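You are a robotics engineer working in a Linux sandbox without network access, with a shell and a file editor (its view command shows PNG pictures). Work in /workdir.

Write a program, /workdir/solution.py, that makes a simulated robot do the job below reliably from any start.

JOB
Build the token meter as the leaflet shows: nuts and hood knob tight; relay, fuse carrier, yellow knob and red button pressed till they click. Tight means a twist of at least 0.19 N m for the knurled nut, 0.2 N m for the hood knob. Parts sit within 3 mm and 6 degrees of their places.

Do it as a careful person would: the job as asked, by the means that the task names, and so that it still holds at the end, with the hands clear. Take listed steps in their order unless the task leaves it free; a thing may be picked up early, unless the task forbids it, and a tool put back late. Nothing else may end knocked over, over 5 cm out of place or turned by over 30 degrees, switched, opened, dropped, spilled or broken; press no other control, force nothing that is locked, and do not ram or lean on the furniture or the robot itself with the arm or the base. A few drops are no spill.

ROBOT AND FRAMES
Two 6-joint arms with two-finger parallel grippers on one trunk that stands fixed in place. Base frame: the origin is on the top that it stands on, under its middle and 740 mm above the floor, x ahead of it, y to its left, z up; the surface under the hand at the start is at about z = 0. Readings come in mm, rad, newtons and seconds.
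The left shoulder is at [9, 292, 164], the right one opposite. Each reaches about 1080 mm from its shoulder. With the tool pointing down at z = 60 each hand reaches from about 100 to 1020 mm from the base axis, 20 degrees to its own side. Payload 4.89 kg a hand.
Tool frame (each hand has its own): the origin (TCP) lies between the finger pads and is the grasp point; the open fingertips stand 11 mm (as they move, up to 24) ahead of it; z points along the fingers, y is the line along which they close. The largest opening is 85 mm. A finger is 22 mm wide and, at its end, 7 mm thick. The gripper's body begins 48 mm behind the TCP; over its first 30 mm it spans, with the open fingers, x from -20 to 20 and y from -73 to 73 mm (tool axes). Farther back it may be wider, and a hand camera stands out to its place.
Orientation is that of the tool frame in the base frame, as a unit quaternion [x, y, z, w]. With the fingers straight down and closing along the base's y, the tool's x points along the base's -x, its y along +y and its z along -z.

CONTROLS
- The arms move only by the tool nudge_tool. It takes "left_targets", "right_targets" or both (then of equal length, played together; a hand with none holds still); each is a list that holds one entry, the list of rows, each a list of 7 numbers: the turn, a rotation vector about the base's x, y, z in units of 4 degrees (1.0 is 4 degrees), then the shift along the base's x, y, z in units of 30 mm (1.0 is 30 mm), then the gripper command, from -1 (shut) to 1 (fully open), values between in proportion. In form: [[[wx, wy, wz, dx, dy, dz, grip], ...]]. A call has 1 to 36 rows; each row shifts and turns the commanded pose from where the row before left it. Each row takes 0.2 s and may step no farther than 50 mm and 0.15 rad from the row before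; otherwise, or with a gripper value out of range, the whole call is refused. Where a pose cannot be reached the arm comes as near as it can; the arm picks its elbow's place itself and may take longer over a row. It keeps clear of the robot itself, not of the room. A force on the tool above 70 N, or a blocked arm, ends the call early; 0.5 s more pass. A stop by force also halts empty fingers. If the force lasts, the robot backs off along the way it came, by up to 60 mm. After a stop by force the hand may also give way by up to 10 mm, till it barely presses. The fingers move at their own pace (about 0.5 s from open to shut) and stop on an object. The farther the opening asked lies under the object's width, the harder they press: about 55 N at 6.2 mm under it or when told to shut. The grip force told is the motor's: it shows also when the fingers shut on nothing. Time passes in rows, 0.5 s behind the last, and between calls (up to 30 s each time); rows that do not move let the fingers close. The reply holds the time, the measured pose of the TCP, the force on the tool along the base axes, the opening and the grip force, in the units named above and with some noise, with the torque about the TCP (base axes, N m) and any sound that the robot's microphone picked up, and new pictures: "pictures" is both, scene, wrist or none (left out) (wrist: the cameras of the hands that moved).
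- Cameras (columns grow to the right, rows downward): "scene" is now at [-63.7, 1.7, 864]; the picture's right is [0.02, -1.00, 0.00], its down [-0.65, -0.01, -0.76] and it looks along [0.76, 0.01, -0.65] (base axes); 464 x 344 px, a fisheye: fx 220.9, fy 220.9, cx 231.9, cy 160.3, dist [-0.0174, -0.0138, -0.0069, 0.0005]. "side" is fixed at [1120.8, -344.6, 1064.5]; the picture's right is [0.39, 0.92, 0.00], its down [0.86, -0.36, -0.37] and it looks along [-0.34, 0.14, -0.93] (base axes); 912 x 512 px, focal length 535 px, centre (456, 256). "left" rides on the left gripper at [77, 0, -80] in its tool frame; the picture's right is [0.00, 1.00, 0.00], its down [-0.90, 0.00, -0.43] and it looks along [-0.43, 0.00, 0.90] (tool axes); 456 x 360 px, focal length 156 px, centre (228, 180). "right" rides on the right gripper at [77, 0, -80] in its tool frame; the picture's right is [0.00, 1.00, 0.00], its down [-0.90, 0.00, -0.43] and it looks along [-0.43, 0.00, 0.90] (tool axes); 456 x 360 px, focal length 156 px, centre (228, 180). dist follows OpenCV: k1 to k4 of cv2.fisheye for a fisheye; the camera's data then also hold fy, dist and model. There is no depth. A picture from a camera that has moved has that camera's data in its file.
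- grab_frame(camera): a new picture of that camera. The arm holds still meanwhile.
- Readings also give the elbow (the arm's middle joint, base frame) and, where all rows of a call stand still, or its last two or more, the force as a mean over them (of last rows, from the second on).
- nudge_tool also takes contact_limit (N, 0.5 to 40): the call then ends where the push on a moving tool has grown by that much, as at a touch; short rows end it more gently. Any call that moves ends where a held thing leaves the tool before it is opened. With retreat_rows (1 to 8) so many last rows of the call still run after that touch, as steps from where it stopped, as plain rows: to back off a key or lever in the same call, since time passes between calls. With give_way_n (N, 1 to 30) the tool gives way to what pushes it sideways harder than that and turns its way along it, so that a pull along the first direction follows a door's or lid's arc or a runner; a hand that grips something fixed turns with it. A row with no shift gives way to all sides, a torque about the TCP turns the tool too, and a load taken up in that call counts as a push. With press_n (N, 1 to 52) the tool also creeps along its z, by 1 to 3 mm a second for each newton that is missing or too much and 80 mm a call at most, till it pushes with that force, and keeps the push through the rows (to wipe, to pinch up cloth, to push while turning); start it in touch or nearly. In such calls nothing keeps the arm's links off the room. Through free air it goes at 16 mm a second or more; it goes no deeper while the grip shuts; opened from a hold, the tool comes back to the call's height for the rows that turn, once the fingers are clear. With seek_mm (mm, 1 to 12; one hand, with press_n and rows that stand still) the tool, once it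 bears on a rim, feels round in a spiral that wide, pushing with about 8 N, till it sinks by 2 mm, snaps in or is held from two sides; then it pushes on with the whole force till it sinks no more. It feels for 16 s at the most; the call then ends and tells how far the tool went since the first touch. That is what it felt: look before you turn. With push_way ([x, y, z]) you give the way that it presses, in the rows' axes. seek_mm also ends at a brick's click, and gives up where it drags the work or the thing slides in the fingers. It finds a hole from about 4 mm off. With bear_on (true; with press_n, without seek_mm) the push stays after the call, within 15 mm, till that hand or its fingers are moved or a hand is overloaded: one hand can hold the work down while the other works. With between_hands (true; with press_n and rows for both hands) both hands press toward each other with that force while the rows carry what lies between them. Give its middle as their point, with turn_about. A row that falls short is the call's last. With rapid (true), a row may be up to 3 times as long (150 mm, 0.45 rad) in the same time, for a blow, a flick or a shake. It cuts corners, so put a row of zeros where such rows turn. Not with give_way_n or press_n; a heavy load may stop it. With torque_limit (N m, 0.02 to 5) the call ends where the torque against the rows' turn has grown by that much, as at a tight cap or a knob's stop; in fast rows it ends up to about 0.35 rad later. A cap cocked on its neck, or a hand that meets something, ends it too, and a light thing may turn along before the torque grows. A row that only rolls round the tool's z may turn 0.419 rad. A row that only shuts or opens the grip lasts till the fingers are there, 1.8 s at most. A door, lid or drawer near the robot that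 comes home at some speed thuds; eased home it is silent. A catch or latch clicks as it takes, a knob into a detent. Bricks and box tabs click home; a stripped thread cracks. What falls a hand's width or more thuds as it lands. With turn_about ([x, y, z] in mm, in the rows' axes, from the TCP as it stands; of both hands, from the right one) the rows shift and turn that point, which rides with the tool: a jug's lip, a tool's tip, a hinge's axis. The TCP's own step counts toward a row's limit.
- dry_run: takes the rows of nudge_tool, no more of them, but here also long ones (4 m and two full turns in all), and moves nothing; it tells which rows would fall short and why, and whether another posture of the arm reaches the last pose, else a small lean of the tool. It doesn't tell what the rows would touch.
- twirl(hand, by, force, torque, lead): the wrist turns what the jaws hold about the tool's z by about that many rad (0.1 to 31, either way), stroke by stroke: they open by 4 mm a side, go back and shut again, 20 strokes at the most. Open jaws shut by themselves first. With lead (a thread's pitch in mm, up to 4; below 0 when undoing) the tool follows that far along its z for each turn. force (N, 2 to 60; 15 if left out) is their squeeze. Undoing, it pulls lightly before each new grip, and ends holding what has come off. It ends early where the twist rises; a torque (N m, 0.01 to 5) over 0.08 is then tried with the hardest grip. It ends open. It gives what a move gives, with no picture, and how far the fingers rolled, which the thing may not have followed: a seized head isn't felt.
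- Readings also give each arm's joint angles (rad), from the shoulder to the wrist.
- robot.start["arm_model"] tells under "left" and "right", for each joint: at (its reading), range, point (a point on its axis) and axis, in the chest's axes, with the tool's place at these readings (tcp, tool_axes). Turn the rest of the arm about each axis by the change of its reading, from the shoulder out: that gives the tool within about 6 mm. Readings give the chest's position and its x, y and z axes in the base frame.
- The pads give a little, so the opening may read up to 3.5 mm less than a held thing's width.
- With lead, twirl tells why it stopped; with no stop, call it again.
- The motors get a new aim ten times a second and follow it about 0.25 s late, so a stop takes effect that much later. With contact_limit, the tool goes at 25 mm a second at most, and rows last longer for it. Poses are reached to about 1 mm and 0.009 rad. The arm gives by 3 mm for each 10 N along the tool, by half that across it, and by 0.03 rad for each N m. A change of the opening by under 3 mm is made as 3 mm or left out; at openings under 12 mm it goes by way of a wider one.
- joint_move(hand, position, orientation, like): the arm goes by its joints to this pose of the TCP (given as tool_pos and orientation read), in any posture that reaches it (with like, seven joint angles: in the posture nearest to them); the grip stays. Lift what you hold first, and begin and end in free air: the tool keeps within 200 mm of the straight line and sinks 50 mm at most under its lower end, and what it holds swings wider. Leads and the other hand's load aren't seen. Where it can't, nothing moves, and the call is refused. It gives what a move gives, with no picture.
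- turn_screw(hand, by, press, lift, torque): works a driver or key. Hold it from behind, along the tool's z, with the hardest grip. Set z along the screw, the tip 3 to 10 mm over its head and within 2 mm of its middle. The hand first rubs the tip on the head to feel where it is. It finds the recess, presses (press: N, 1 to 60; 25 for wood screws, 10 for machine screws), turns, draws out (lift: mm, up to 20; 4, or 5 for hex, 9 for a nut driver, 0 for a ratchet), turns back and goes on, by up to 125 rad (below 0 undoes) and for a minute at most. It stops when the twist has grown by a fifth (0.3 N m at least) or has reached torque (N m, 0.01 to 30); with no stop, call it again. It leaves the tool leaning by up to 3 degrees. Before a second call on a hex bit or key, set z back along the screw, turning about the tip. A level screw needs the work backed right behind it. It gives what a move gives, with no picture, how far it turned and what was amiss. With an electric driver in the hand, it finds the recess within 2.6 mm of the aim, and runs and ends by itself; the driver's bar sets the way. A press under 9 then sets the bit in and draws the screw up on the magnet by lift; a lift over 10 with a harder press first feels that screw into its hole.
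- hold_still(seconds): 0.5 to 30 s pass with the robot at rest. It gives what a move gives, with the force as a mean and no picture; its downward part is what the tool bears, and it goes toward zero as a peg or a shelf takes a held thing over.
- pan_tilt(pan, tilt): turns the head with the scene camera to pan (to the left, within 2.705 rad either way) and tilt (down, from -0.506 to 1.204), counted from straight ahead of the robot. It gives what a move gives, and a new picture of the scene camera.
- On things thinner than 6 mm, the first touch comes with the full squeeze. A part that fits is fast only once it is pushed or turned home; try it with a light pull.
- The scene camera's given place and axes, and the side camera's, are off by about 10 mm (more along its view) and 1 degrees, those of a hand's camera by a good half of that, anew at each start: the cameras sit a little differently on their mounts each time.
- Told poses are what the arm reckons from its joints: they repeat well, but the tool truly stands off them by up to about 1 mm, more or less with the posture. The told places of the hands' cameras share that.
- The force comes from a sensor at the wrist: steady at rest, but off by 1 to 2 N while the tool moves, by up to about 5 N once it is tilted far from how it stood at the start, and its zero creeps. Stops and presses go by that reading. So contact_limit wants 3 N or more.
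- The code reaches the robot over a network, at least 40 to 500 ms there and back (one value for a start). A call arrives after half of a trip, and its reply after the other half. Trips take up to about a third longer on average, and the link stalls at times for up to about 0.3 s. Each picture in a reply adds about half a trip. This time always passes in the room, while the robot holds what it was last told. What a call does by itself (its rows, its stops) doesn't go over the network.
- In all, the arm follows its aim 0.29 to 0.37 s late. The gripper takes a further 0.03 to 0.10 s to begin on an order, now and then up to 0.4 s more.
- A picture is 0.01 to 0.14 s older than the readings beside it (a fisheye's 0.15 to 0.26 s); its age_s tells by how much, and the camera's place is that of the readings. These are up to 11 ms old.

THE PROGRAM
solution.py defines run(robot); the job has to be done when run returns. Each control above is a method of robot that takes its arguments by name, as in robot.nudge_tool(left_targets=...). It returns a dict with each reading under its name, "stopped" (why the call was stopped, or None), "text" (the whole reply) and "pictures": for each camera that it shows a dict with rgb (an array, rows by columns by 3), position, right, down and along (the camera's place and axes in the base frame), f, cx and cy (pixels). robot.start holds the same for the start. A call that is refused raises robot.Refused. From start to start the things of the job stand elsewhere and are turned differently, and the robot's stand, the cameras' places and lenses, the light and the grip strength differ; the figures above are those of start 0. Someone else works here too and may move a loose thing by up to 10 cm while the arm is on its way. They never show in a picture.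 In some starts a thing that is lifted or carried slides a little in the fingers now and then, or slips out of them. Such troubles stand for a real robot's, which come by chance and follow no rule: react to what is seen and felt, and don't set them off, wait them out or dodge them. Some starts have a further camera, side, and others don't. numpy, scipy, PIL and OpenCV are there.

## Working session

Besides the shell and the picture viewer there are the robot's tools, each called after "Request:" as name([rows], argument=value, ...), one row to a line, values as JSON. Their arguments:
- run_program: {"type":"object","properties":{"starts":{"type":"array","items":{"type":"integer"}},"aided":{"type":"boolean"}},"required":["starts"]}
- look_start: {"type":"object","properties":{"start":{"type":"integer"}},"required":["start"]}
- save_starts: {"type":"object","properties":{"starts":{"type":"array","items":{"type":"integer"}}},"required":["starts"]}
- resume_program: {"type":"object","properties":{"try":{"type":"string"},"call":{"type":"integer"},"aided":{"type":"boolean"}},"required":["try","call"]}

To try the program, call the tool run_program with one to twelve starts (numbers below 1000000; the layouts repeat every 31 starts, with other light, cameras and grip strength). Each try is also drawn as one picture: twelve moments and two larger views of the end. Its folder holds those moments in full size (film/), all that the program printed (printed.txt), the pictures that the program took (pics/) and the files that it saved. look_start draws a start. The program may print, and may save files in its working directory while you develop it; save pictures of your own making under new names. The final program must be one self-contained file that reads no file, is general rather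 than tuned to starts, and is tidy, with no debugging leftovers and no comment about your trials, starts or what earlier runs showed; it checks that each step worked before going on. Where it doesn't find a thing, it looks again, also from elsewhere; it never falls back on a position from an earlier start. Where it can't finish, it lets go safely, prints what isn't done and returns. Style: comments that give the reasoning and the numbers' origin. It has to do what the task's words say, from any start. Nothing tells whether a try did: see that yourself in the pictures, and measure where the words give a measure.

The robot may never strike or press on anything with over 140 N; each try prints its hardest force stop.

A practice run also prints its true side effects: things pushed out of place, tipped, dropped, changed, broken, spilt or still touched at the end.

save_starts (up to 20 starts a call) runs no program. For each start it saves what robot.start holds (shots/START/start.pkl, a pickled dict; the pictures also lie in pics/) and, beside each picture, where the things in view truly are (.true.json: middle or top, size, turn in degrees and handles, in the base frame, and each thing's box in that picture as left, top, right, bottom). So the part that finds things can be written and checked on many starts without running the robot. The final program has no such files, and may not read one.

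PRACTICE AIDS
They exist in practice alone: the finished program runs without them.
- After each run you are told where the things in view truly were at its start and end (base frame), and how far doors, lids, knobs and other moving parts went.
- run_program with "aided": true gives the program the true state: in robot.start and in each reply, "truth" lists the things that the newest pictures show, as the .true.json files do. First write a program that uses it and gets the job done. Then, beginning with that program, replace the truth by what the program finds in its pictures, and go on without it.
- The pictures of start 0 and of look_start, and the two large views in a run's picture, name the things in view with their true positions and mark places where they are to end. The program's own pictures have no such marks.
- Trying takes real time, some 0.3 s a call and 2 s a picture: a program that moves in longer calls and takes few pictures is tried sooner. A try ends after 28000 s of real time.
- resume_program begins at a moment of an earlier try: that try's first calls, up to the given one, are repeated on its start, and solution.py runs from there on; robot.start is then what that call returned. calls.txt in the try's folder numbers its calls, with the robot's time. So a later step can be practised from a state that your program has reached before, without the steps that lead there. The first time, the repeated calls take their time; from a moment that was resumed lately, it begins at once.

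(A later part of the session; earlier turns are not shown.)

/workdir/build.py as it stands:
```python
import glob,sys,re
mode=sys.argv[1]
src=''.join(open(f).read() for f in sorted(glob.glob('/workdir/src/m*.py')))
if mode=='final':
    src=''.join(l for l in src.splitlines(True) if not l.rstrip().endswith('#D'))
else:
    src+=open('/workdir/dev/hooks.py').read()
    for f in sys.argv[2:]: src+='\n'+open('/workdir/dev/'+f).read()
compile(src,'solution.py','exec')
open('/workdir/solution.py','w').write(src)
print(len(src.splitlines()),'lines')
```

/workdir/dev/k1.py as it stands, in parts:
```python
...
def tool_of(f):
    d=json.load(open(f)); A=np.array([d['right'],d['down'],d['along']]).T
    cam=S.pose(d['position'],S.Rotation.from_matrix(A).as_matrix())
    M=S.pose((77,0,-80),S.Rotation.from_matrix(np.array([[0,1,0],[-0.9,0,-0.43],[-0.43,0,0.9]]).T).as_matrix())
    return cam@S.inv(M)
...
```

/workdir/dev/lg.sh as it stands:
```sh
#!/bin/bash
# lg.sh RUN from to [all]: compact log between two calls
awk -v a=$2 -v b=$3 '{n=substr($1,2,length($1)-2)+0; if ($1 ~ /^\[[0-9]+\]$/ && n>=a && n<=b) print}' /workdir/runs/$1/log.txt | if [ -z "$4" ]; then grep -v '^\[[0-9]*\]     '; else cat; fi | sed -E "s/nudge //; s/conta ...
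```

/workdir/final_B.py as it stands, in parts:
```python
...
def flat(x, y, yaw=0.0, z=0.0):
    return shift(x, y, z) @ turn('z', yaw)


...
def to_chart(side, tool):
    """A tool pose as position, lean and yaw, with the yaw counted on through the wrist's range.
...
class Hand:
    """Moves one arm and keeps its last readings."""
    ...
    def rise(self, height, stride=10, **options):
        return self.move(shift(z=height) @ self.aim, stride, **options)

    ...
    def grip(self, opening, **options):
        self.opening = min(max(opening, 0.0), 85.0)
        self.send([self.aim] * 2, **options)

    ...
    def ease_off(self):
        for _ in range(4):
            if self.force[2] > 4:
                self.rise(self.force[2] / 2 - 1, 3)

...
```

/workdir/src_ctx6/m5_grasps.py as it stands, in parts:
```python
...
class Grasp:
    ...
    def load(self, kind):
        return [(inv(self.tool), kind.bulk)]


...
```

```bash
cd /workdir; cat dev/k1.py; ls runs/031_start152; ls runs/031_start152/pics | wc -l; python3 dev/k1.py 031_start152 230 420 | head -80; cat runs/031_start152/printed.txt | cut -c1-200
```

```text
import sys,json,glob,importlib.util,numpy as np
np.set_printoptions(precision=1,suppress=True,linewidth=200)
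spec=importlib.util.spec_from_file_location('S','/workdir/final_A.py'); S=importlib.util.module_from_spec(spec); sys.modules['S']=S; spec.loader.exec_module(S)
def tool_of(f):
    d=json.load(open(f)); A=np.array([d['right'],d['down'],d['along']]).T
    cam=S.pose(d['position'],S.Rotation.from_matrix(A).as_matrix())
    M=S.pose((77,0,-80),S.Rotation.from_matrix(np.array([[0,1,0],[-0.9,0,-0.43],[-0.43,0,0.9]]).T).as_matrix())
    return cam@S.inv(M)
if __name__=='__main__':
    fs=sorted(glob.glob(f'/workdir/runs/{sys.argv[1]}/pics/*_[rl]*.json'),key=lambda f:int(f.split('/')[-1].split('_')[0]))
    for f in fs:
        n=int(f.split('/')[-1].split('_')[0])
        if int(sys.argv[2])<=n<=int(sys.argv[3]):
            T=tool_of(f); side='right' if 'right' in f else 'left'
            print(n,side,S.to_chart(side,T))
calls.txt
film
film.png
pics
printed.txt
solution.py
530
231 right [ 613.9 -294.3   76.3   -0.1   -0.  -163.4]
233 right [ 652.4 -282.3   66.7   -0.1    0.1 -161.9]
238 right [ 656.3 -281.2   25.9    0.3   -0.5 -162.3]
246 right [ 710.3 -355.8  179.2    0.2   -0.    -0.2]
248 right [ 661.4 -278.    45.7  -45.     0.5   89.5]
250 right [ 660.4 -327.6   64.3  -45.     0.1   90. ]
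255 right [ 665.5 -325.2   24.7  -45.     0.5   89.5]
263 right [ 711.  -221.2  180.4    0.1   -0.1   -0.1]
265 right [ 724.5 -223.1   91.1    0.    -0.1   -0.6]
268 right [ 661.  -222.6   81.2    0.1   -0.    -0.1]
273 right [ 664.2 -220.7   40.8    0.1    0.3   -0.6]
277 right [ 821.4 -158.1   70.8    0.    -0.    -0.1]
294 right [ 824.8 -150.3  179.6    0.     0.2   -0.1]
295 right [ 780.3 -137.9  120.2   -0.2    0.2   89.6]
297 right [ 780.  -161.5  119.3    0.2    0.1  -90.2]
299 right [ 735.8 -125.5  139.8   -0.1    0.1  149.9]
300 right [ 704.  -223.6  187.6   -0.     0.2   -0.3]
301 right [ 659.8 -213.1  138.1   -0.1    0.1   90. ]
302 right [ 660.3 -234.3  138.2    0.1    0.   -90.3]
304 right [ 706.4 -225.8   82.    -0.1   -9.8   -0.2]
307 right [ 658.4 -187.7   76.3   25.    -0.2   89.6]
310 right [ 625.4 -244.8   75.8  -12.3   21.7 -150.3]
311 right [ 658.3 -264.    76.2  -24.8    0.1  -90.2]
312 right [ 657.2 -228.   108.4  -37.9   -0.2  -89.8]
314 right [ 657.  -208.2   68.6  -37.9   -0.2  -89.8]
320 right [ 660.3 -205.2   29.1  -37.9   -0.2  -89.8]
327 right [ 853.1 -445.4  181.    -0.3    0.3   -0.1]
328 right [ 807.2 -440.6  106.   -32.8   18.7 -119.8]
330 right [ 816.9 -423.4   65.8  -32.8   18.7 -119.8]
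335 right [ 822.2 -421.1   25.7  -33.1   19.2 -119.7]
343 right [ 913.4 -282.6  193.    -0.1   -9.8   -0.3]
345 right [ 915.3 -293.7   89.1    0.1    0.   -25.8]
347 right [ 897.4 -284.7   79.1    0.1   -0.   -29.3]
352 right [ 903.5 -282.    40.7   -0.4    0.1  -29.3]
355 right [ 819.1 -159.6   68.5   -0.     0.4   -0.1]
368 right [ 884.1 -158.9   99.3    0.     0.4   -0.1]
369 right [ 917.3 -457.7  194.7   -0.2   -9.9   -0. ]
371 right [ 891.6 -518.6   75.2    0.2    0.2 -104.8]
374 right [ 907.9 -456.    65.1    0.2    0.2 -104.8]
379 right [ 914.7 -454.5   25.     0.2    0.1 -104.8]
383 right [739.  -95.3  88.2  -0.2  -0.   89.8]
391 right [738.8 -75.4  83.7   0.   -0.1  90.2]
392 right [815.2  27.  211.4  -0.3 -19.9  -0.2]
395 left [853.1  28.8  82.2  -0.2   0.   -0.1]
397 left [853.6  28.1  71.7  -0.2   0.   -0.1]
402 left [854.5  27.9  32.6   0.3  -0.1   0.4]
411 right [786.3 -10.3 179.3   0.3   0.3 -40. ]
413 right [761.3  39.6  83.3  -0.3   0.3  59.6]
415 right [751.3  21.4  72.4  -0.3   0.2  59.7]
420 right [758.3  22.4  32.6   0.1  -0.3  60.2]
transformer: the part slipped out of the right hand
fuse carrier: the fuse carrier does not click
cash cup: the cash cup has slid in the fingers
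hood knob: the part slipped out of the right hand
The token meter is built.
```

View /workdir/runs/031_start152/film.png

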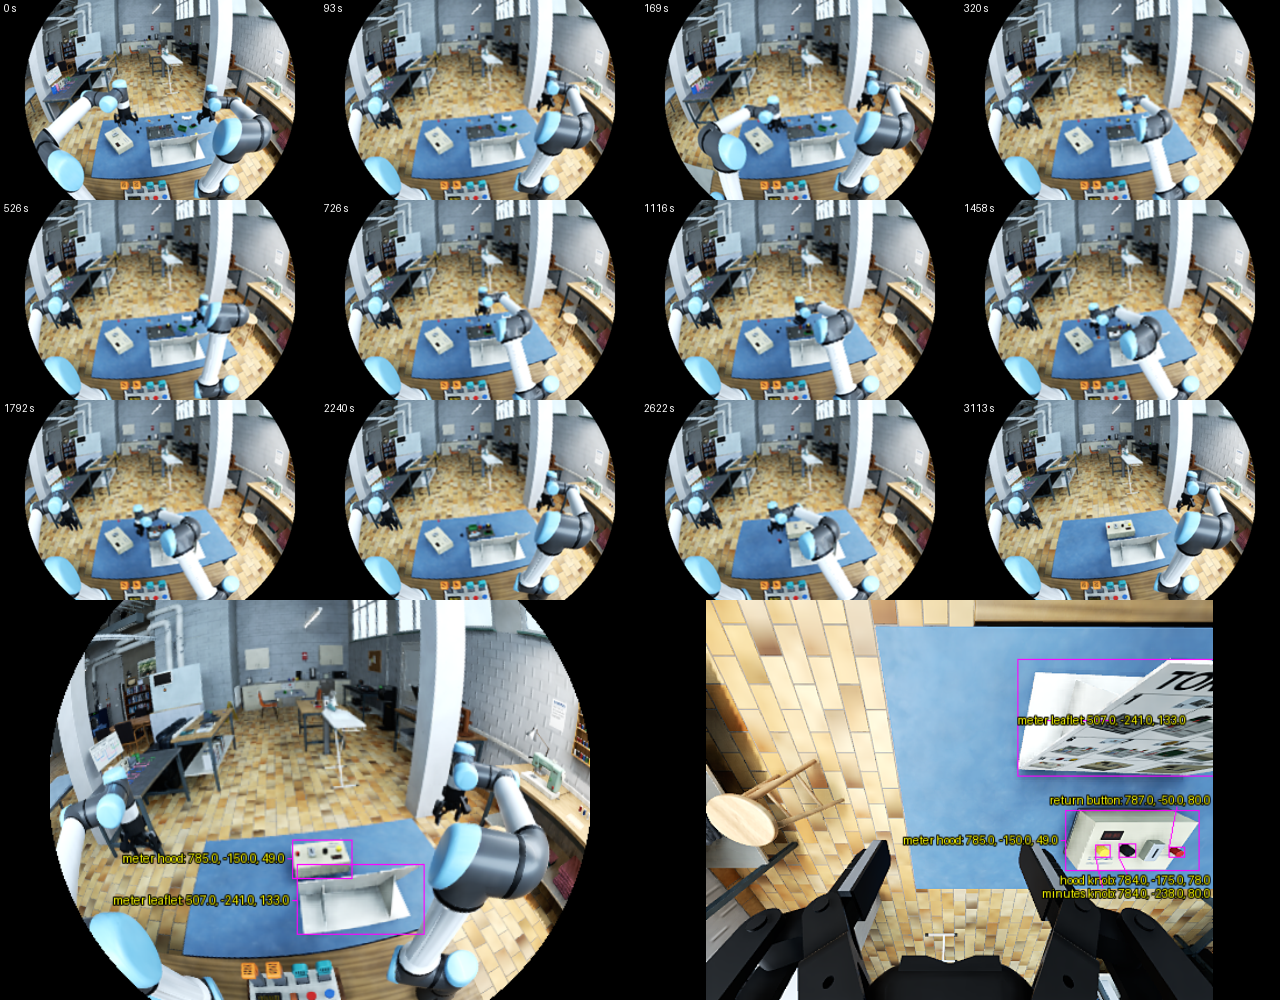

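```bash
cd /workdir; sed -n '352,369p' runs/031_start152/calls.txt; cat > dev/crop.py <<'EOF'
import sys,json,glob,cv2,numpy as np
ims=[]
for a in sys.argv[1:]:
    run,call,p=a.split(':'); x,y,z,h=map(float,p.split(','))
    f=glob.glob(f'/workdir/runs/{run}/pics/{int(call):03d}_[rl]*.json')[0]; d=json.load(open(f)); im=cv2.imread(f[:-5]+'.png')
    A=np.array([d['right'],d['down'],d['along']]); l=A@(np.array((x,y,z))-d['position']); F=d.get('f') or d.get('focal') or 156
    u,v=228+F*l[0]/l[2],180+F*l[1]/l[2]; r=F*h/l[2]; s=170/r
    o=cv2.warpAffine(im,np.float32([[s,0,170-s*u],[0,s,170-s*v]]),(340,340),flags=cv2.INTER_CUBIC); cv2.putText(o,f'{run[-3:]} {call}',(4,16),0,0.5,(0,255,255)); ims.append(o)
while len(ims)%4: ims.append(ims[0]*0)
cv2.imwrite('/workdir/pics/m.png',np.vstack([np.hstack(ims[i:i+4]) for i in range(0,len(ims),4)]))
EOF
python3 dev/crop.py 031_start152:273:664,-221,20,45 031_start152:277:827,-158,30,45 031_start152:352:903,-282,20,45 031_start152:355:827,-158,30,45 031_start152:368:827,-158,23,45 031_start152:383:827,-158,23,45 031_start152:391:827,-158,23,45; dev/lg.sh 027_start144 0 2000 | grep -nE "STEP [34]|pressed" 
```

```text
352 1210.0 s nudge_tool
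353 1211.6 s nudge_tool
354 1212.7 s nudge_tool
355 1213.8 s nudge_tool
356 1218.9 s nudge_tool
357 1220.4 s nudge_tool
358 1222.3 s nudge_tool
359 1227.4 s nudge_tool
360 1228.9 s nudge_tool
361 1232.7 s nudge_tool
362 1234.4 s nudge_tool
363 1237.9 s nudge_tool
364 1243.4 s nudge_tool
365 1248.6 s nudge_tool
366 1252.9 s nudge_tool
367 1254.7 s nudge_tool
368 1256.4 s nudge_tool
369 1258.7 s nudge_tool
298:[232] pressed [ 0.24 0.13 -0.53] True False
323:[309] pressed [ 0.51 -0.16 -0.59] False True
325:[312] STEP 3 fuse carrier
343:[367] pressed [-0.54 0.18 1.25] True True
345:[370] STEP 4 token track
609:[1011] pressed [-0.65 1.01 -0.13] False True
625:[1064] pressed [-0.34 0.79 0.12] False True
```

View /workdir/pics/m.png

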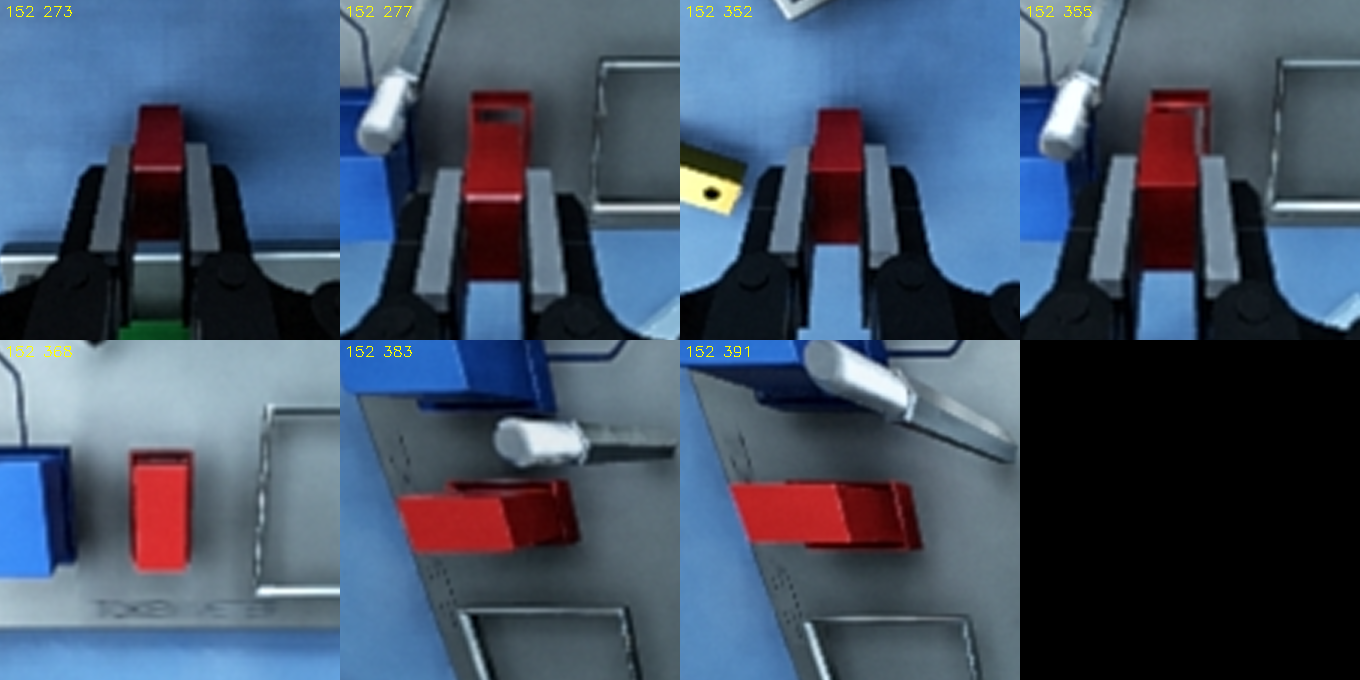

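```bash
cd /workdir; dev/lg.sh 027_start144 340 368 all | cut -c1-200; cat > dev/x_press.py <<'EOF'
def run(robot):
    hand=Hand(robot,'right'); hand.opening=0.0
    def show(): print(hand.tool[:3,3],hand.force,hand.gap,[l for l in hand.reply['text'].split('\n') if 'heard' in l],hand.reply['stopped'])
    show()
    for k in range(8):
        if hand.force[2]>40: break
        hand.rise(-3,1); show()
    hand.ease_off(); show()
    hand.grip(hand.gap+7); hand.rise(50,5); show()
EOF
python3 build.py dev x_press.py
```

```text
[340] r 34 t 1229.1 [780.9, -325.4, 52.7] F [-0.7, 1.9, 2.4] gap 24.0 52.4 
[341] r 3 {'cl': 15} t 1230.3 [780.9, -325.4, 52.8] F [-0.8, 1.9, 2.4] gap 24.0 53.0 
[342] r 17 {'cl': 4} t 1233.9 [780.8, -325.9, 30.2] F [-0.3, 2.9, 3.5] gap 24.0 53.0 TOUCH 
[342] set down -0.14
[343] r 2 t 1235.1 [780.7, -325.9, 30.1] F [-0.7, 3.2, 3.0] gap 30.8 0.0 
[344] r 13 t 1238.3 [780.6, -325.1, 94.8] F [-0.1, 1.7, 2.3] gap 30.8 0.0 
[345] r 15 {pic} t 1242.0 [834.7, -307.9, 179.0] F [-0.4, -0.5, -0.1] gap 85.2 0.0 
[345] recognise fuse carrier 1.55 [ 2.11 -0.27 -0. -0. -0. 1.53]
[345] plan fuse carrier right 0 12 True 10.0 [ 791.29 -308.31 -0. 0. -0. 61.53] [ 827.64 -157.94 8.31 -0.01 -0. -90.09]
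[346] r 29 t 1248.7 [734.1, -273.9, 119.6] F [0.5, -0.2, 1.0] gap 85.2 0.1 
[347] r 3 {pic, 'cl': 15} t 1251.0 [733.9, -274.1, 89.0] F [0.1, 0.5, 0.9] gap 85.2 0.0 
[347] close [-0.62 0.1 -0.01 0. 0. -0.71] 0.73
[348] r 2 t 1252.2 [733.9, -274.1, 89.1] F [0.4, 0.6, 0.7] gap 42.4 0.0 
[349] r 7 t 1254.3 [791.3, -305.4, 104.6] F [-0.3, -0.8, 1.0] gap 42.4 0.1 
[350] r 3 {pic, 'cl': 15} t 1256.4 [790.7, -305.5, 79.4] F [0.5, -0.2, 0.7] gap 42.4 0.1 
[350] above [ 0.01 0.37 0. 0. -0. -0.72] 0.86
[351] r 1 t 1257.3 [790.7, -305.4, 79.4] F [0.2, 0.2, 1.2] gap 22.4 0.0 
[352] r 1 t 1258.1 [790.5, -308.8, 80.2] F [0.3, -0.7, 1.4] gap 22.4 0.1 
[353] r 20 {'cl': 5} t 1262.7 [790.6, -308.5, 39.9] F [0.2, 0.0, 0.6] gap 22.0 0.1 
[354] r 2 {pic} t 1263.9 [790.7, -308.4, 40.0] F [0.1, 0.1, 0.5] gap 12.0 52.6 
[355] r 4 {'cl': 8} t 1265.4 [790.2, -308.4, 60.4] F [-0.5, -0.2, 0.3] gap 12.0 52.8 
[356] r 36 t 1273.6 [826.7, -154.7, 70.7] F [0.0, 0.5, 1.1] gap 12.0 51.9 
[357] r 1 t 1274.4 [826.8, -154.7, 70.8] F [-0.1, 0.4, 0.8] gap 12.0 52.7 
[358] r 3 {pic, 'cl': 15} t 1275.6 [826.8, -154.7, 67.7] F [0.2, -0.4, 0.6] gap 12.0 51.8 
[358] slide 17.94 [ 0 0 0 6 4 1 0 1 0 0 2 3 12 2 0 0 0 1 0 0 0 1 0 0 0]
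[358] meter [-0.1 -0.34 -0.05 0.14] 0.73
[359] r 2 t 1276.8 [827.8, -154.9, 59.3] F [-0.2, 0.1, 0.9] gap 12.0 53.2 
[360] r 1 t 1277.6 [827.8, -157.3, 59.3] F [-0.8, 1.0, 0.0] gap 12.0 52.9 
[361] r 1 t 1278.5 [827.6, -158.1, 60.2] F [-0.7, 0.4, 0.4] gap 12.0 53.0 
[362] r 9 {'cl': 5} t 1280.1 [827.3, -157.6, 54.9] F [-0.1, -0.1, 0.8] gap 12.0 52.7 TOUCH 
[362] lowered 0 [-0.64 0.48 6.75]
[363] r 3 t 1281.4 [827.5, -157.6, 54.9] F [-4.1, -0.2, 4.6] gap 12.0 52.3 
[364] r 3 t 1282.6 [827.4, -158.1, 53.7] F [-5.4, -0.1, 8.4] gap 12.0 52.7 
[365] r 3 t 1283.8 [827.4, -157.9, 52.5] F [-6.6, 0.2, 12.8] gap 12.0 53.0 
[366] r 3 t 1285.0 [827.5, -157.9, 49.4] F [-6.3, -0.8, 13.1] gap 12.0 53.1 ['heard: snap']
[367] r 2 t 1286.0 [827.4, -157.9, 49.4] F [-0.4, -0.8, 3.9] gap 12.0 52.4 
[367] pressed [-0.54 0.18 1.25] True True
[368] r 2 t 1287.3 [827.4, -158.0, 48.3] F [0.4, 0.0, 1.0] gap 18.8 0.2 
2236 lines
```

Request:
resume_program(try="031_start152", call=359)

```text
start 152: the program ran to its end; ended at 1245 s after 10 calls; force stops 0; side effects: tm magnet is still touched; picture: runs/032_start152/film.png
truly, at the start (base frame, mm): timer board middle [789.0, -486.0, 13.0], turned -75.0 degrees; transformer middle [976.0, -313.0, 16.0], turned -96.0 degrees; token track middle [916.0, -456.0, 12.0], turned -105.0 degrees; gauge rail middle [888.0, -328.0, 6.0], turned -142.0 degrees; round magnet middle [856.0, 27.0, 9.0], turned 132.0 degrees; track cover middle [948.0, -65.0, 9.0], turned -127.0 degrees; cash cup middle [766.0, -361.0, 20.0], turned -126.0 degrees; meter hood middle [704.0, 233.0, 41.0], turned 35.0 degrees; relay middle [679.0, -357.0, 10.0], turned -5.0 degrees; fuse carrier middle [658.0, -282.0, 6.0], turned 17.0 degrees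; knurled nut middle [944.0, -167.0, 8.0], turned -112.0 degrees; knurled nut middle [929.0, 181.0, 8.0], turned 4.0 degrees; hood knob middle [810.0, 57.0, 9.0], turned 113.0 degrees; minutes knob middle [670.0, -467.0, 9.0], turned -138.0 degrees; return button middle [997.0, 259.0, 9.0], turned -65.0 degrees; meter leaflet middle [507.0, -241.0, 133.0], turned 88.0 degrees
truly, at the end (base frame, mm): timer board middle [745.0, -219.0, 29.0], turned 90.0 degrees; transformer middle [827.0, -240.0, 24.0], turned -90.0 degrees; token track middle [746.0, -94.0, 20.0], turned 90.0 degrees; gauge rail middle [888.0, -328.0, 6.0], turned -142.0 degrees; round magnet middle [760.0, 22.0, 32.0], turned -169.0 degrees; track cover middle [948.0, -65.0, 9.0], turned -127.0 degrees; cash cup middle [766.0, -361.0, 20.0], turned -126.0 degrees; meter hood middle [704.0, 233.0, 41.0], turned 35.0 degrees; relay middle [827.0, -195.0, 24.0], turned 91.0 degrees; fuse carrier middle [827.0, -158.0, 23.0], turned -90.0 degrees; knurled nut middle [944.0, -167.0, 8.0], turned -112.0 degrees; knurled nut middle [929.0, 181.0, 8.0], turned 4.0 degrees; hood knob middle [810.0, 57.0, 9.0], turned 113.0 degrees; minutes knob middle [670.0, -467.0, 9.0], turned -138.0 degrees; return button middle [997.0, 259.0, 9.0], turned -65.0 degrees; meter back plate middle [785.0, -150.0, 42.0], turned 90.0 degrees
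[ 553.4 -601.2  339.7] [ 0.   1.1 -0.1] 85.1 [] None
[ 553.4 -601.2  336.3] [-0.1  1.2  0.1] 0.0 [] None
[ 553.2 -601.2  334.2] [-0.6  1.1  0.5] 0.0 [] None
[ 553.6 -601.3  330.9] [0.  0.4 0.8] 0.0 [] None
[ 553.6 -601.5  327.6] [-0.2  1.   0.7] 0.0 [] None
[ 553.3 -601.5  324.6] [-0.6  0.7  0.7] 0.0 [] None
[ 553.5 -601.3  321.3] [-0.3  0.7  1.1] 0.0 [] None
[ 553.6 -601.4  318.7] [-0.7  0.8  0.5] 0.0 [] None
[ 553.5 -601.4  315.6] [-0.3  0.8  1.1] 0.0 [] None
[ 553.5 -601.4  315.6] [-0.3  0.8  1.1] 0.0 [] None
[ 553.5 -601.3  365.9] [-0.6  0.7  0.3] 7.9 [] None
```

```bash
cd /workdir; ls runs/027_start149/pics | grep json | sed -n '20,26p'; grep "pictures" runs/027_start149/log.txt | sed -n '17,24p' | cut -c1-60; ls runs/031_start152/pics | grep json | sort -n | tail -2; python3 dev/k1.py 031_start152 420 1100 | awk '{$1=$1};1' | cut -c1-60 | paste - - | column -t -s $'\t' | head -70; cat runs/031_start152/pics/368_right.json | cut -c1-600
```

```text
030_left.json
032_left.json
035_right.json
036_right.json
038_right.json
041_right.json
042_right.json
[21]     nudge l 8 {'pictures': 'wrist'} t 112.8 [912.3, 370
[23]     nudge r 16 {'pictures': 'wrist'} t 150.9 [830.5, -2
[24]     nudge r 17 {'pictures': 'wrist'} t 155.2 [786.1, -2
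[25]     nudge r 32 {'pictures': 'wrist'} t 162.6 [786.0, -2
[27]     nudge r 6 {'pictures': 'wrist'} t 172.7 [741.6, -22
[28]     nudge r 27 {'pictures': 'wrist'} t 180.0 [641.7, -5
[30]     nudge r 3 {'pictures': 'wrist', 'contact_limit': 15
[33]     nudge r 3 {'pictures': 'wrist', 'contact_limit': 15
1076_right.json
1087_right.json
{"position": [807.6, -158.8, 179.8], "right": [0.0015, 1.0, 0.0002], "down": [0.905, -0.0013, 0.4254], "along": [0.4254, -0.0005, -0.905], "f": 156.4, "cx": 228.0, "cy": 180.0, "age_s": 0.035}bash: column: command not found
```

```bash
cd /workdir; export OMP_NUM_THREADS=1; cat > dev/k2.py <<'EOF'
# fuse pose in each picture of a final run (told camera; relative to the relay so that mount errors cancel)
from k1 import *
import cv2,types
run=sys.argv[1]; P=S.flat(785,float(sys.argv[2]),90)
fs=sorted(glob.glob(f'/workdir/runs/{run}/pics/*_right.json'),key=lambda f:int(f.split('/')[-1].split('_')[0]))
out=[]
for f in fs:
    n=int(f.split('/')[-1].split('_')[0])
    if n<int(sys.argv[3]): continue
    T=tool_of(f); print(n,S.to_chart('right',T).round().astype(int),end=' | ')
EOF
cd dev; python3 k2.py 031_start152 -150 420
```

```text
420 [758  22  33   0   0  60] | 423 [729 -82  66   0   0  90] | 476 [736 -15  96   0   0  90] | 477 [ 921 -356  180    0    0  -40] | 479 [ 918 -301   77    0    0   40] | 481 [ 889 -325   67    0    0   38] | 484 [ 888 -326   27    0    0   38] | 488 [757 -99  67   0   0  90] | 493 [759 -80  97   0   0  90] | 494 [914 -65 211   0 -20   0] | 496 [947 -62  95  24 -18  54] | 498 [943 -71  71  24 -18  54] | 501 [943 -70  31  24 -18  54] | 508 [764  22 179   0   0 -40] | 510 [729  92  80   0   1  90] | 512 [729  52  71   0   1  90] | 517 [730  51  30   0   0  91] | 520 [745 -92  92   0   0  90] | 526 [745 -27 113   0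   0  90] | 527 [ 908 -167  211    0  -20    0] | 529 [ 962 -160   91    4  -15   14] | 531 [ 938 -167   72    4  -15   14] | 535 [ 939 -167   32    4  -14   13] | 542 [ 919 -219  194    0  -10    0] | 544 [ 908 -218   81    0    0   30] | 547 [ 908 -218   71    0    0   30] | 551 [ 909 -218   31    0    0   30] | 554 [ 753 -133   90    0    0   90] | 618 [754 -69 117   0   0  90] | 636 [793  -8 182   0   0 -40] | 638 [766  39  82   0   0  60] | 640 [757  21  73   0   0  60] | 645 [759  22  31   0   0  60] | 649 [736 -54  94   0   0  90] | 710 [738  11 117   0   0  91] | 711 [ 809 -360  180    0    0    0] | 713 [ 804 -307   87    0    0   55] | 716 [ 765 -360   77    0    0   55] | 720 [ 766 -360   37    0    0   54] | 724 [826 -85  71  -1   0  91] | 732 [ 829 -148  180    0    0    0] | 733 [ 785 -136  120    0    0   90] | 734 [ 785 -160  120    0    0  -90] | 736 [ 740 -124  140    0    0  150] | 737 [ 805 -360  217    0    0    0] | 738 [ 766 -353  168    0    0   91] | 739 [ 765 -366  168    0    0  -90] | 740 [ 773 -361  146    0  -25    0] | 741 [ 767 -354  145   25    0   90] | 743 [ 762 -363  146  -12   22 -149] | 744 [ 768 -365  145  -25    0  -90] | 747 [ 797 -311   86    0    0   56] | 750 [ 761 -365   76    0    0   56] | 755 [ 761 -366   36    0    0   55] | 758 [825 -83  61   0   0  91] | 766 [825 -19  93   0   0  91] | 767 [777  59 210   0 -20   0] | 787 [794  -6 178   0   0 -39] | 806 [747  53 178   0   0   0] | 807 [ 715 -465  178    0    0    0] | 811 [ 830 -146  178    0    0    0] | 812 [ 785 -134  118    0    0   91] | 813 [ 786 -158  118    0    0  -89] | 815 [ 741 -122  138    0    0  150] | 835 [ 831 -146  178    0    0    0] | 836 [ 785 -134  118    0    0   90] | 837 [ 785 -158  118    0    0  -90] | 839 [ 741 -122  138    0    0  150] | 841 [664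 107 134   0   0 -90] | 843 [664 173 124   0   0 -90] | 849 [662 171  88   0   0 -91] | 852 [ 786 -110  182    0    0  181] | 858 [ 720 -110  145    0    0  180] | 861 [795  -2 178   0   0 -40] | 863 [771  45  78   0   0  60] | 865 [761  27  68   0   0  60] | 870 [758  22  29   0   0  60] | 872 [661 -56  73   0   0  73] | 874 [ 829 -149  180    0    0    0] | 875 [ 783 -136  120    0    0   90] | 876 [ 783 -160  120    0    0  -90] | 878 [ 739 -125  139    0    0  150] | 879 [704 -57 185   0   0   0] | 880 [659 -47 136   0   0  90] | 881 [659 -68 135   0   0 -90] | 883 [728  71  43   5  -9  30] | 884 [678  82  68  25   0  90] | 885 [638  41  69   0  25 180] | 888 [679   0  69 -25   0 -90] | 890 [743  59  74   0   0  17] | 894 [681  39  64   0   0  17] | 898 [681  40  26   0   0  17] | 905 [ 715 -281  179    0    0    0] | 907 [ 671 -361   31   45    0  -90] | 910 [ 671 -297   63   45    0  -90] | 916 [ 671 -296   25   45    0  -90] | 924 [ 807 -440  180    0    0    0] | 926 [ 762 -382   62  -45    0   90] | 928 [ 761 -418   66  -45    1   89] | 933 [ 760 -416   26  -45   -1   90] | 940 [ 775 -343  179    0    0    0] | 943 [ 698 -401   79    0    0 -120] | 946 [ 731 -345   69    0    0 -120] | 950 [ 731 -342   29    0    0 -120] | 953 [ 784 -177  123    0    0   90] | 1013 [ 784 -109  149    0    0   90] | 1014 [745  53 180   0   0   0] | 1016 [740  53  80   0   0   0] | 1018 [700  53  70   0   0   0] | 1023 [700  52  30   0   0   0] | 1025 [786 -47 127   0   0  90] | 1063 [785  17 151   0   0  90] | 1064 [ 715 -464  179    0    0    0] | 1066 [ 732 -483   78    0    0  -16] | 1069 [ 670 -465   68    0    0  -16] | 1074 [ 670 -466   28    0    0  -17] | 1076 [ 784 -235  123    0    0   90] | 1087 [ 783 -170  149    0    0   90] | 
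```

```bash
cd /workdir; a=""; for n in 391 423 476 488 493 520 526 554 618 649 710 724 732 758 766 811; do a="$a 031_start152:$n:827,-158,23,40"; done; python3 dev/crop.py $a
```

```text
(no output)
```

View /workdir/pics/m.png

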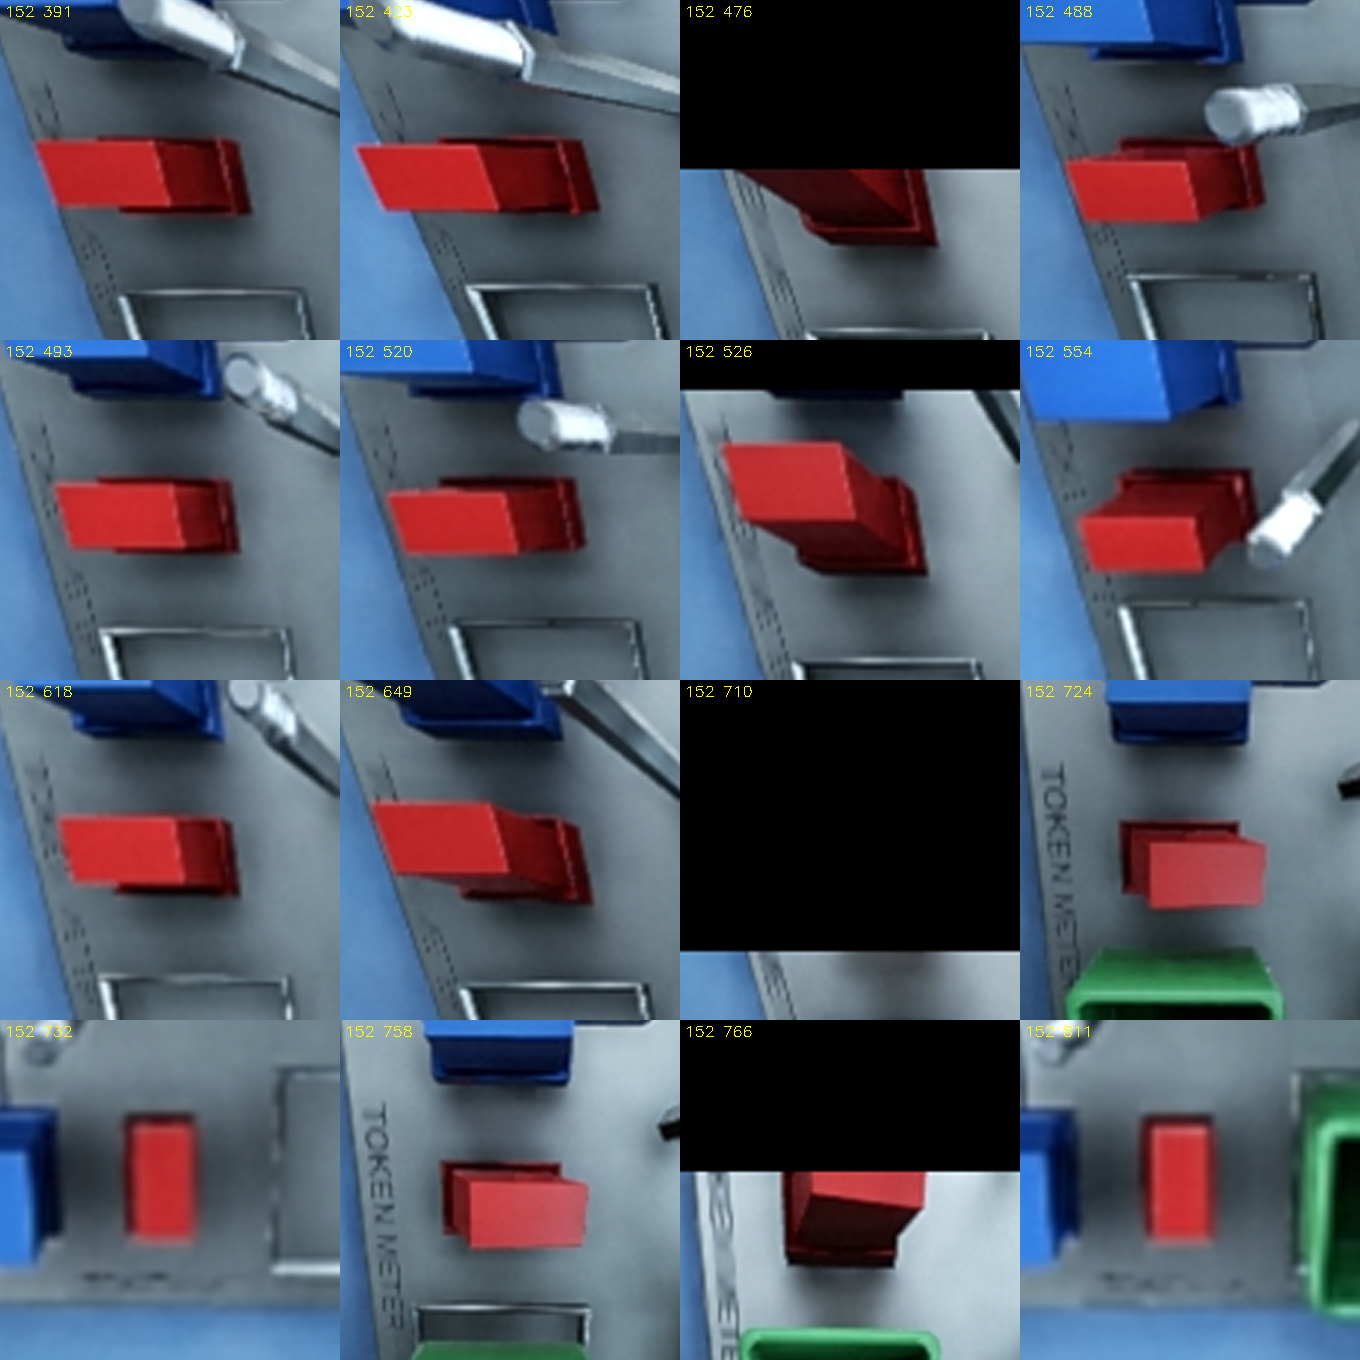

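```bash
cd /workdir; awk '{if(NR>1) printf "%d:%.1f ", $1-1, $2-p; p=$2}' runs/031_start152/calls.txt | tr ' ' '\n' | sed -n '640,690p' | tr '\n' ' '; cat > dev/x_noop.py <<'EOF'
def run(robot):
    hand=Hand(robot,'right'); print(to_chart('right',hand.tool),hand.force,hand.gap,[l for l in hand.reply['text'].split('\n') if 'heard' in l],hand.reply.get('stopped'))
EOF
python3 build.py dev x_noop.py
```

```text
640:2.6 641:3.2 642:2.3 643:5.0 644:2.6 645:4.9 646:2.7 647:5.8 648:3.4 649:3.8 650:1.1 651:1.3 652:1.1 653:1.6 654:2.5 655:2.6 656:5.5 657:3.0 658:1.8 659:1.7 660:2.4 661:2.3 662:2.0 663:1.1 664:4.9 665:1.6 666:1.8 667:7.5 668:1.6 669:3.5 670:7.6 671:1.5 672:1.4 673:1.5 674:2.6 675:2.9 676:3.4 677:4.5 678:7.5 679:8.3 680:2.1 681:7.3 682:4.5 683:7.4 684:5.1 685:4.9 686:8.3 687:2.3 688:3.7 689:36.8 690:2.1 2229 lines
```

Request:
resume_program(try="031_start152", call=662)

```text
start 152: the program ran to its end; ended at 1977 s after 0 calls; force stops 0; side effects: none; picture: runs/033_start152/film.png
truly, at the start (base frame, mm): timer board middle [789.0, -486.0, 13.0], turned -75.0 degrees; transformer middle [976.0, -313.0, 16.0], turned -96.0 degrees; token track middle [916.0, -456.0, 12.0], turned -105.0 degrees; gauge rail middle [888.0, -328.0, 6.0], turned -142.0 degrees; round magnet middle [856.0, 27.0, 9.0], turned 132.0 degrees; track cover middle [948.0, -65.0, 9.0], turned -127.0 degrees; cash cup middle [766.0, -361.0, 20.0], turned -126.0 degrees; meter hood middle [704.0, 233.0, 41.0], turned 35.0 degrees; relay middle [679.0, -357.0, 10.0], turned -5.0 degrees; fuse carrier middle [658.0, -282.0, 6.0], turned 17.0 degrees; knurled nut middle [944.0, -167.0, 8.0], turned -112.0 degrees; knurled nut middle [929.0, 181.0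, 8.0], turned 4.0 degrees; hood knob middle [810.0, 57.0, 9.0], turned 113.0 degrees; minutes knob middle [670.0, -467.0, 9.0], turned -138.0 degrees; return button middle [997.0, 259.0, 9.0], turned -65.0 degrees; meter leaflet middle [507.0, -241.0, 133.0], turned 88.0 degrees
truly, at the end (base frame, mm): timer board middle [744.0, -219.0, 29.0], turned 90.0 degrees; transformer middle [827.0, -239.0, 24.0], turned -90.0 degrees; token track middle [747.0, -94.0, 20.0], turned 90.0 degrees; gauge rail middle [759.0, -101.0, 25.0], turned -90.0 degrees; round magnet middle [739.0, -83.0, 22.0], turned -141.0 degrees; track cover middle [746.0, -95.0, 41.0], turned -90.0 degrees; cash cup middle [766.0, -361.0, 20.0], turned -126.0 degrees; meter hood middle [704.0, 233.0, 41.0], turned 35.0 degrees; relay middle [827.0, -195.0, 24.0], turned 91.0 degrees; fuse carrier middle [827.0, -158.0, 23.0], turned -90.0 degrees; knurled nut middle [755.0, -135.0, 43.0], turned -46.0 degrees; knurled nut middle [738.0, -55.0, 43.0], turned 103.0 degrees; hood knob middle [810.0, 57.0, 9.0], turned 113.0 degrees; minutes knob middle [670.0, -467.0, 9.0], turned -138.0 degrees; return button middle [997.0, 259.0, 9.0], turned -65.0 degrees; meter back plate middle [785.0, -150.0, 42.0], turned 90.0 degrees
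[ 765.7  -360.     76.7    -0.36    0.2    54.67] [-0.8  0.2  0.1] 74.4 [] None
```

Request:
resume_program(try="031_start152", call=667)

```text
start 152: the program ran to its end; ended at 1988 s after 0 calls; force stops 0; side effects: tm cup is still touched; picture: runs/034_start152/film.png
truly, at the start (base frame, mm): timer board middle [789.0, -486.0, 13.0], turned -75.0 degrees; transformer middle [976.0, -313.0, 16.0], turned -96.0 degrees; token track middle [916.0, -456.0, 12.0], turned -105.0 degrees; gauge rail middle [888.0, -328.0, 6.0], turned -142.0 degrees; round magnet middle [856.0, 27.0, 9.0], turned 132.0 degrees; track cover middle [948.0, -65.0, 9.0], turned -127.0 degrees; cash cup middle [766.0, -361.0, 20.0], turned -126.0 degrees; meter hood middle [704.0, 233.0, 41.0], turned 35.0 degrees; relay middle [679.0, -357.0, 10.0], turned -5.0 degrees; fuse carrier middle [658.0, -282.0, 6.0], turned 17.0 degrees; knurled nut middle [944.0, -167.0, 8.0], turned -112.0 degrees; knurled nut middle [929.0, 181.0, 8.0], turned 4.0 degrees; hood knob middle [810.0, 57.0, 9.0], turned 113.0 degrees; minutes knob middle [670.0, -467.0, 9.0], turned -138.0 degrees; return button middle [997.0, 259.0, 9.0], turned -65.0 degrees; meter leaflet middle [507.0, -241.0, 133.0], turned 88.0 degrees
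truly, at the end (base frame, mm): timer board middle [744.0, -219.0, 29.0], turned 90.0 degrees; transformer middle [827.0, -239.0, 24.0], turned -90.0 degrees; token track middle [747.0, -94.0, 20.0], turned 90.0 degrees; gauge rail middle [759.0, -101.0, 25.0], turned -90.0 degrees; track cover middle [746.0, -95.0, 41.0], turned -90.0 degrees; cash cup middle [765.0, -361.0, 39.0], turned -126.0 degrees; meter hood middle [704.0, 233.0, 41.0], turned 35.0 degrees; relay middle [827.0, -195.0, 24.0], turned 91.0 degrees; fuse carrier middle [827.0, -158.0, 23.0], turned -90.0 degrees; knurled nut middle [755.0, -135.0, 43.0], turned -46.0 degrees; knurled nut middle [738.0, -55.0, 43.0], turned 103.0 degrees; hood knob middle [810.0, 57.0, 9.0], turned 113.0 degrees; minutes knob middle [670.0, -467.0, 9.0], turned -138.0 degrees; return button middle [997.0, 259.0, 9.0], turned -65.0 degrees; meter back plate middle [785.0, -150.0, 42.0], turned 90.0 degrees; meter leaflet middle [507.0, -241.0, 133.0], turned 88.0 degrees
[ 765.3  -359.9    56.6     0.1     0.05   54.26] [-1.   0.7 -0.8] 44.0 [] None
```

```bash
cd /workdir; python3 - <<'EOF'
import cv2,numpy as np
ims=[cv2.imread(f'/workdir/runs/031_start152/pics/{n}_right.png') for n in (720,724,755,758)]
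cv2.imwrite('/workdir/pics/m.png',np.vstack([np.hstack(ims[:2]),np.hstack(ims[2:])]))
EOF
```

```text
(no output)
```

View /workdir/pics/m.png

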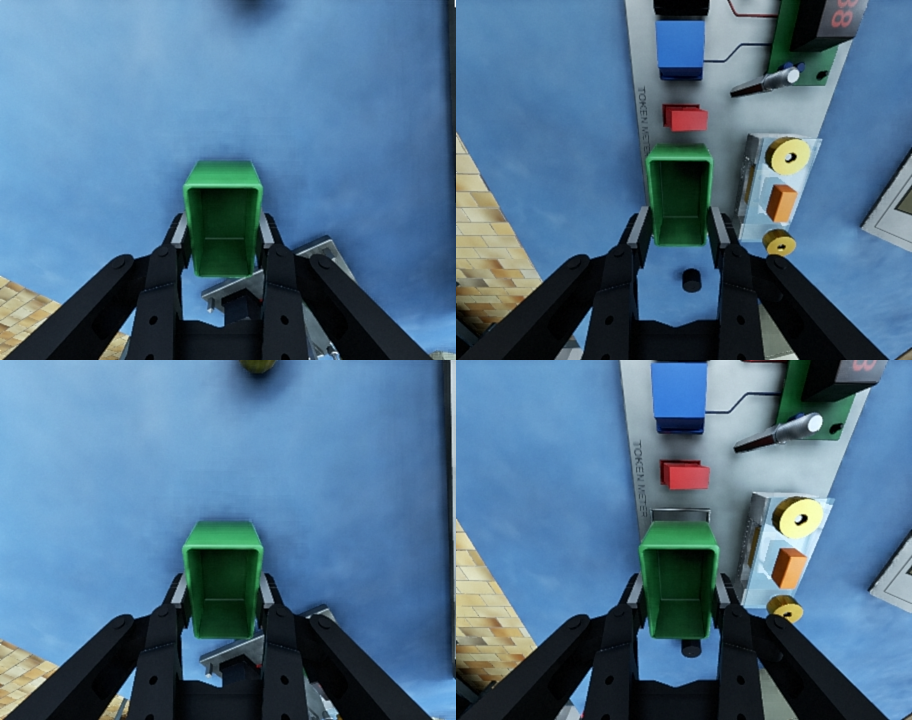

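Request:
resume_program(try="031_start152", call=668)

```text
start 152: the program ran to its end; ended at 1995 s after 0 calls; force stops 0; side effects: tm cup is still touched; picture: runs/035_start152/film.png
truly, at the start (base frame, mm): timer board middle [789.0, -486.0, 13.0], turned -75.0 degrees; transformer middle [976.0, -313.0, 16.0], turned -96.0 degrees; token track middle [916.0, -456.0, 12.0], turned -105.0 degrees; gauge rail middle [888.0, -328.0, 6.0], turned -142.0 degrees; round magnet middle [856.0, 27.0, 9.0], turned 132.0 degrees; track cover middle [948.0, -65.0, 9.0], turned -127.0 degrees; cash cup middle [766.0, -361.0, 20.0], turned -126.0 degrees; meter hood middle [704.0, 233.0, 41.0], turned 35.0 degrees; relay middle [679.0, -357.0, 10.0], turned -5.0 degrees; fuse carrier middle [658.0, -282.0, 6.0], turned 17.0 degrees; knurled nut middle [944.0, -167.0, 8.0], turned -112.0 degrees; knurled nut middle [929.0, 181.0, 8.0], turned 4.0 degrees; hood knob middle [810.0, 57.0, 9.0], turned 113.0 degrees; minutes knob middle [670.0, -467.0, 9.0], turned -138.0 degrees; return button middle [997.0, 259.0, 9.0], turned -65.0 degrees; meter leaflet middle [507.0, -241.0, 133.0], turned 88.0 degrees
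truly, at the end (base frame, mm): timer board middle [744.0, -219.0, 29.0], turned 90.0 degrees; transformer middle [827.0, -239.0, 24.0], turned -90.0 degrees; token track middle [747.0, -94.0, 20.0], turned 90.0 degrees; gauge rail middle [759.0, -101.0, 25.0], turned -90.0 degrees; track cover middle [746.0, -95.0, 41.0], turned -90.0 degrees; cash cup middle [827.0, -88.0, 53.0], turned -89.0 degrees; meter hood middle [704.0, 233.0, 41.0], turned 35.0 degrees; relay middle [827.0, -195.0, 24.0], turned 91.0 degrees; fuse carrier middle [827.0, -158.0, 23.0], turned -90.0 degrees; knurled nut middle [755.0, -135.0, 43.0], turned -46.0 degrees; knurled nut middle [738.0, -55.0, 43.0], turned 103.0 degrees; hood knob middle [810.0, 57.0, 9.0], turned 113.0 degrees; return button middle [997.0, 259.0, 9.0], turned -65.0 degrees; meter back plate middle [785.0, -150.0, 42.0], turned 90.0 degrees; meter leaflet middle [507.0, -241.0, 133.0], turned 88.0 degrees
[826.2  -86.3   70.3   -0.16  -0.    90.89] [-0.4  0.3 -0.2] 44.0 [] None
```

```bash
cd /workdir; grep -h "heard" runs/02[0-7]_*/text.txt 2>/dev/null | sort | uniq -c | sort -rn | head; grep -l "pop" runs/0*/log.txt | head -20; grep -h "has slid" runs/0*/printed.txt | sort | uniq -c; sed -n '666,672p' runs/031_start152/calls.txt
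```

```text
    134 heard: snap
      9 heard: thud
      1 heard: thud, thud, thud
      1 heard: thud, thud
runs/016_start0/log.txt
runs/016_start12/log.txt
runs/016_start5/log.txt
      7 cash cup: the cash cup has slid in the fingers
      1 fuse carrier: the fuse carrier has slid in the fingers
      1 gauge rail: the gauge rail has slid in the fingers
      1 hood knob: the hood knob has slid in the fingers
      4 hood: the hood has slid in the fingers
      1 knurled nut: the knurled nut has slid in the fingers
      1 red button: the red button has slid in the fingers
      4 relay: the relay has slid in the fingers
      7 token track: the token track has slid in the fingers
      4 track cover: the track cover has slid in the fingers
      2 transformer: the transformer has slid in the fingers
      1 yellow knob: the yellow knob has slid in the fingers
666 1985.8 s nudge_tool
667 1987.6 s nudge_tool
668 1995.1 s nudge_tool
669 1996.7 s nudge_tool
670 2000.2 s nudge_tool
671 2007.8 s nudge_tool
672 2009.3 s nudge_tool
```

Request:
resume_program(try="031_start152", call=669)

```text
start 152: the program ran to its end; ended at 1997 s after 0 calls; force stops 0; side effects: tm cup is still touched; picture: runs/036_start152/film.png
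truly, at the start (base frame, mm): timer board middle [789.0, -486.0, 13.0], turned -75.0 degrees; transformer middle [976.0, -313.0, 16.0], turned -96.0 degrees; token track middle [916.0, -456.0, 12.0], turned -105.0 degrees; gauge rail middle [888.0, -328.0, 6.0], turned -142.0 degrees; round magnet middle [856.0, 27.0, 9.0], turned 132.0 degrees; track cover middle [948.0, -65.0, 9.0], turned -127.0 degrees; cash cup middle [766.0, -361.0, 20.0], turned -126.0 degrees; meter hood middle [704.0, 233.0, 41.0], turned 35.0 degrees; relay middle [679.0, -357.0, 10.0], turned -5.0 degrees; fuse carrier middle [658.0, -282.0, 6.0], turned 17.0 degrees; knurled nut middle [944.0, -167.0, 8.0], turned -112.0 degrees; knurled nut middle [929.0, 181.0, 8.0], turned 4.0 degrees; hood knob middle [810.0, 57.0, 9.0], turned 113.0 degrees; minutes knob middle [670.0, -467.0, 9.0], turned -138.0 degrees; return button middle [997.0, 259.0, 9.0], turned -65.0 degrees; meter leaflet middle [507.0, -241.0, 133.0], turned 88.0 degrees
truly, at the end (base frame, mm): timer board middle [744.0, -219.0, 29.0], turned 90.0 degrees; transformer middle [827.0, -239.0, 24.0], turned -90.0 degrees; token track middle [747.0, -94.0, 20.0], turned 90.0 degrees; gauge rail middle [759.0, -101.0, 25.0], turned -90.0 degrees; round magnet middle [739.0, -83.0, 22.0], turned -141.0 degrees; track cover middle [746.0, -95.0, 41.0], turned -90.0 degrees; cash cup middle [827.0, -88.0, 46.0], turned -89.0 degrees; meter hood middle [704.0, 233.0, 41.0], turned 35.0 degrees; relay middle [827.0, -195.0, 24.0], turned 91.0 degrees; fuse carrier middle [827.0, -158.0, 23.0], turned -90.0 degrees; knurled nut middle [755.0, -135.0, 43.0], turned -46.0 degrees; knurled nut middle [738.0, -55.0, 43.0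], turned 103.0 degrees; hood knob middle [810.0, 57.0, 9.0], turned 113.0 degrees; return button middle [997.0, 259.0, 9.0], turned -65.0 degrees; meter back plate middle [785.0, -150.0, 42.0], turned 90.0 degrees; meter leaflet middle [507.0, -241.0, 133.0], turned 88.0 degrees
[826.4  -86.4   62.9   -0.16  -0.    90.89] [-0.5  0.2 -0.2] 44.0 [] None
```

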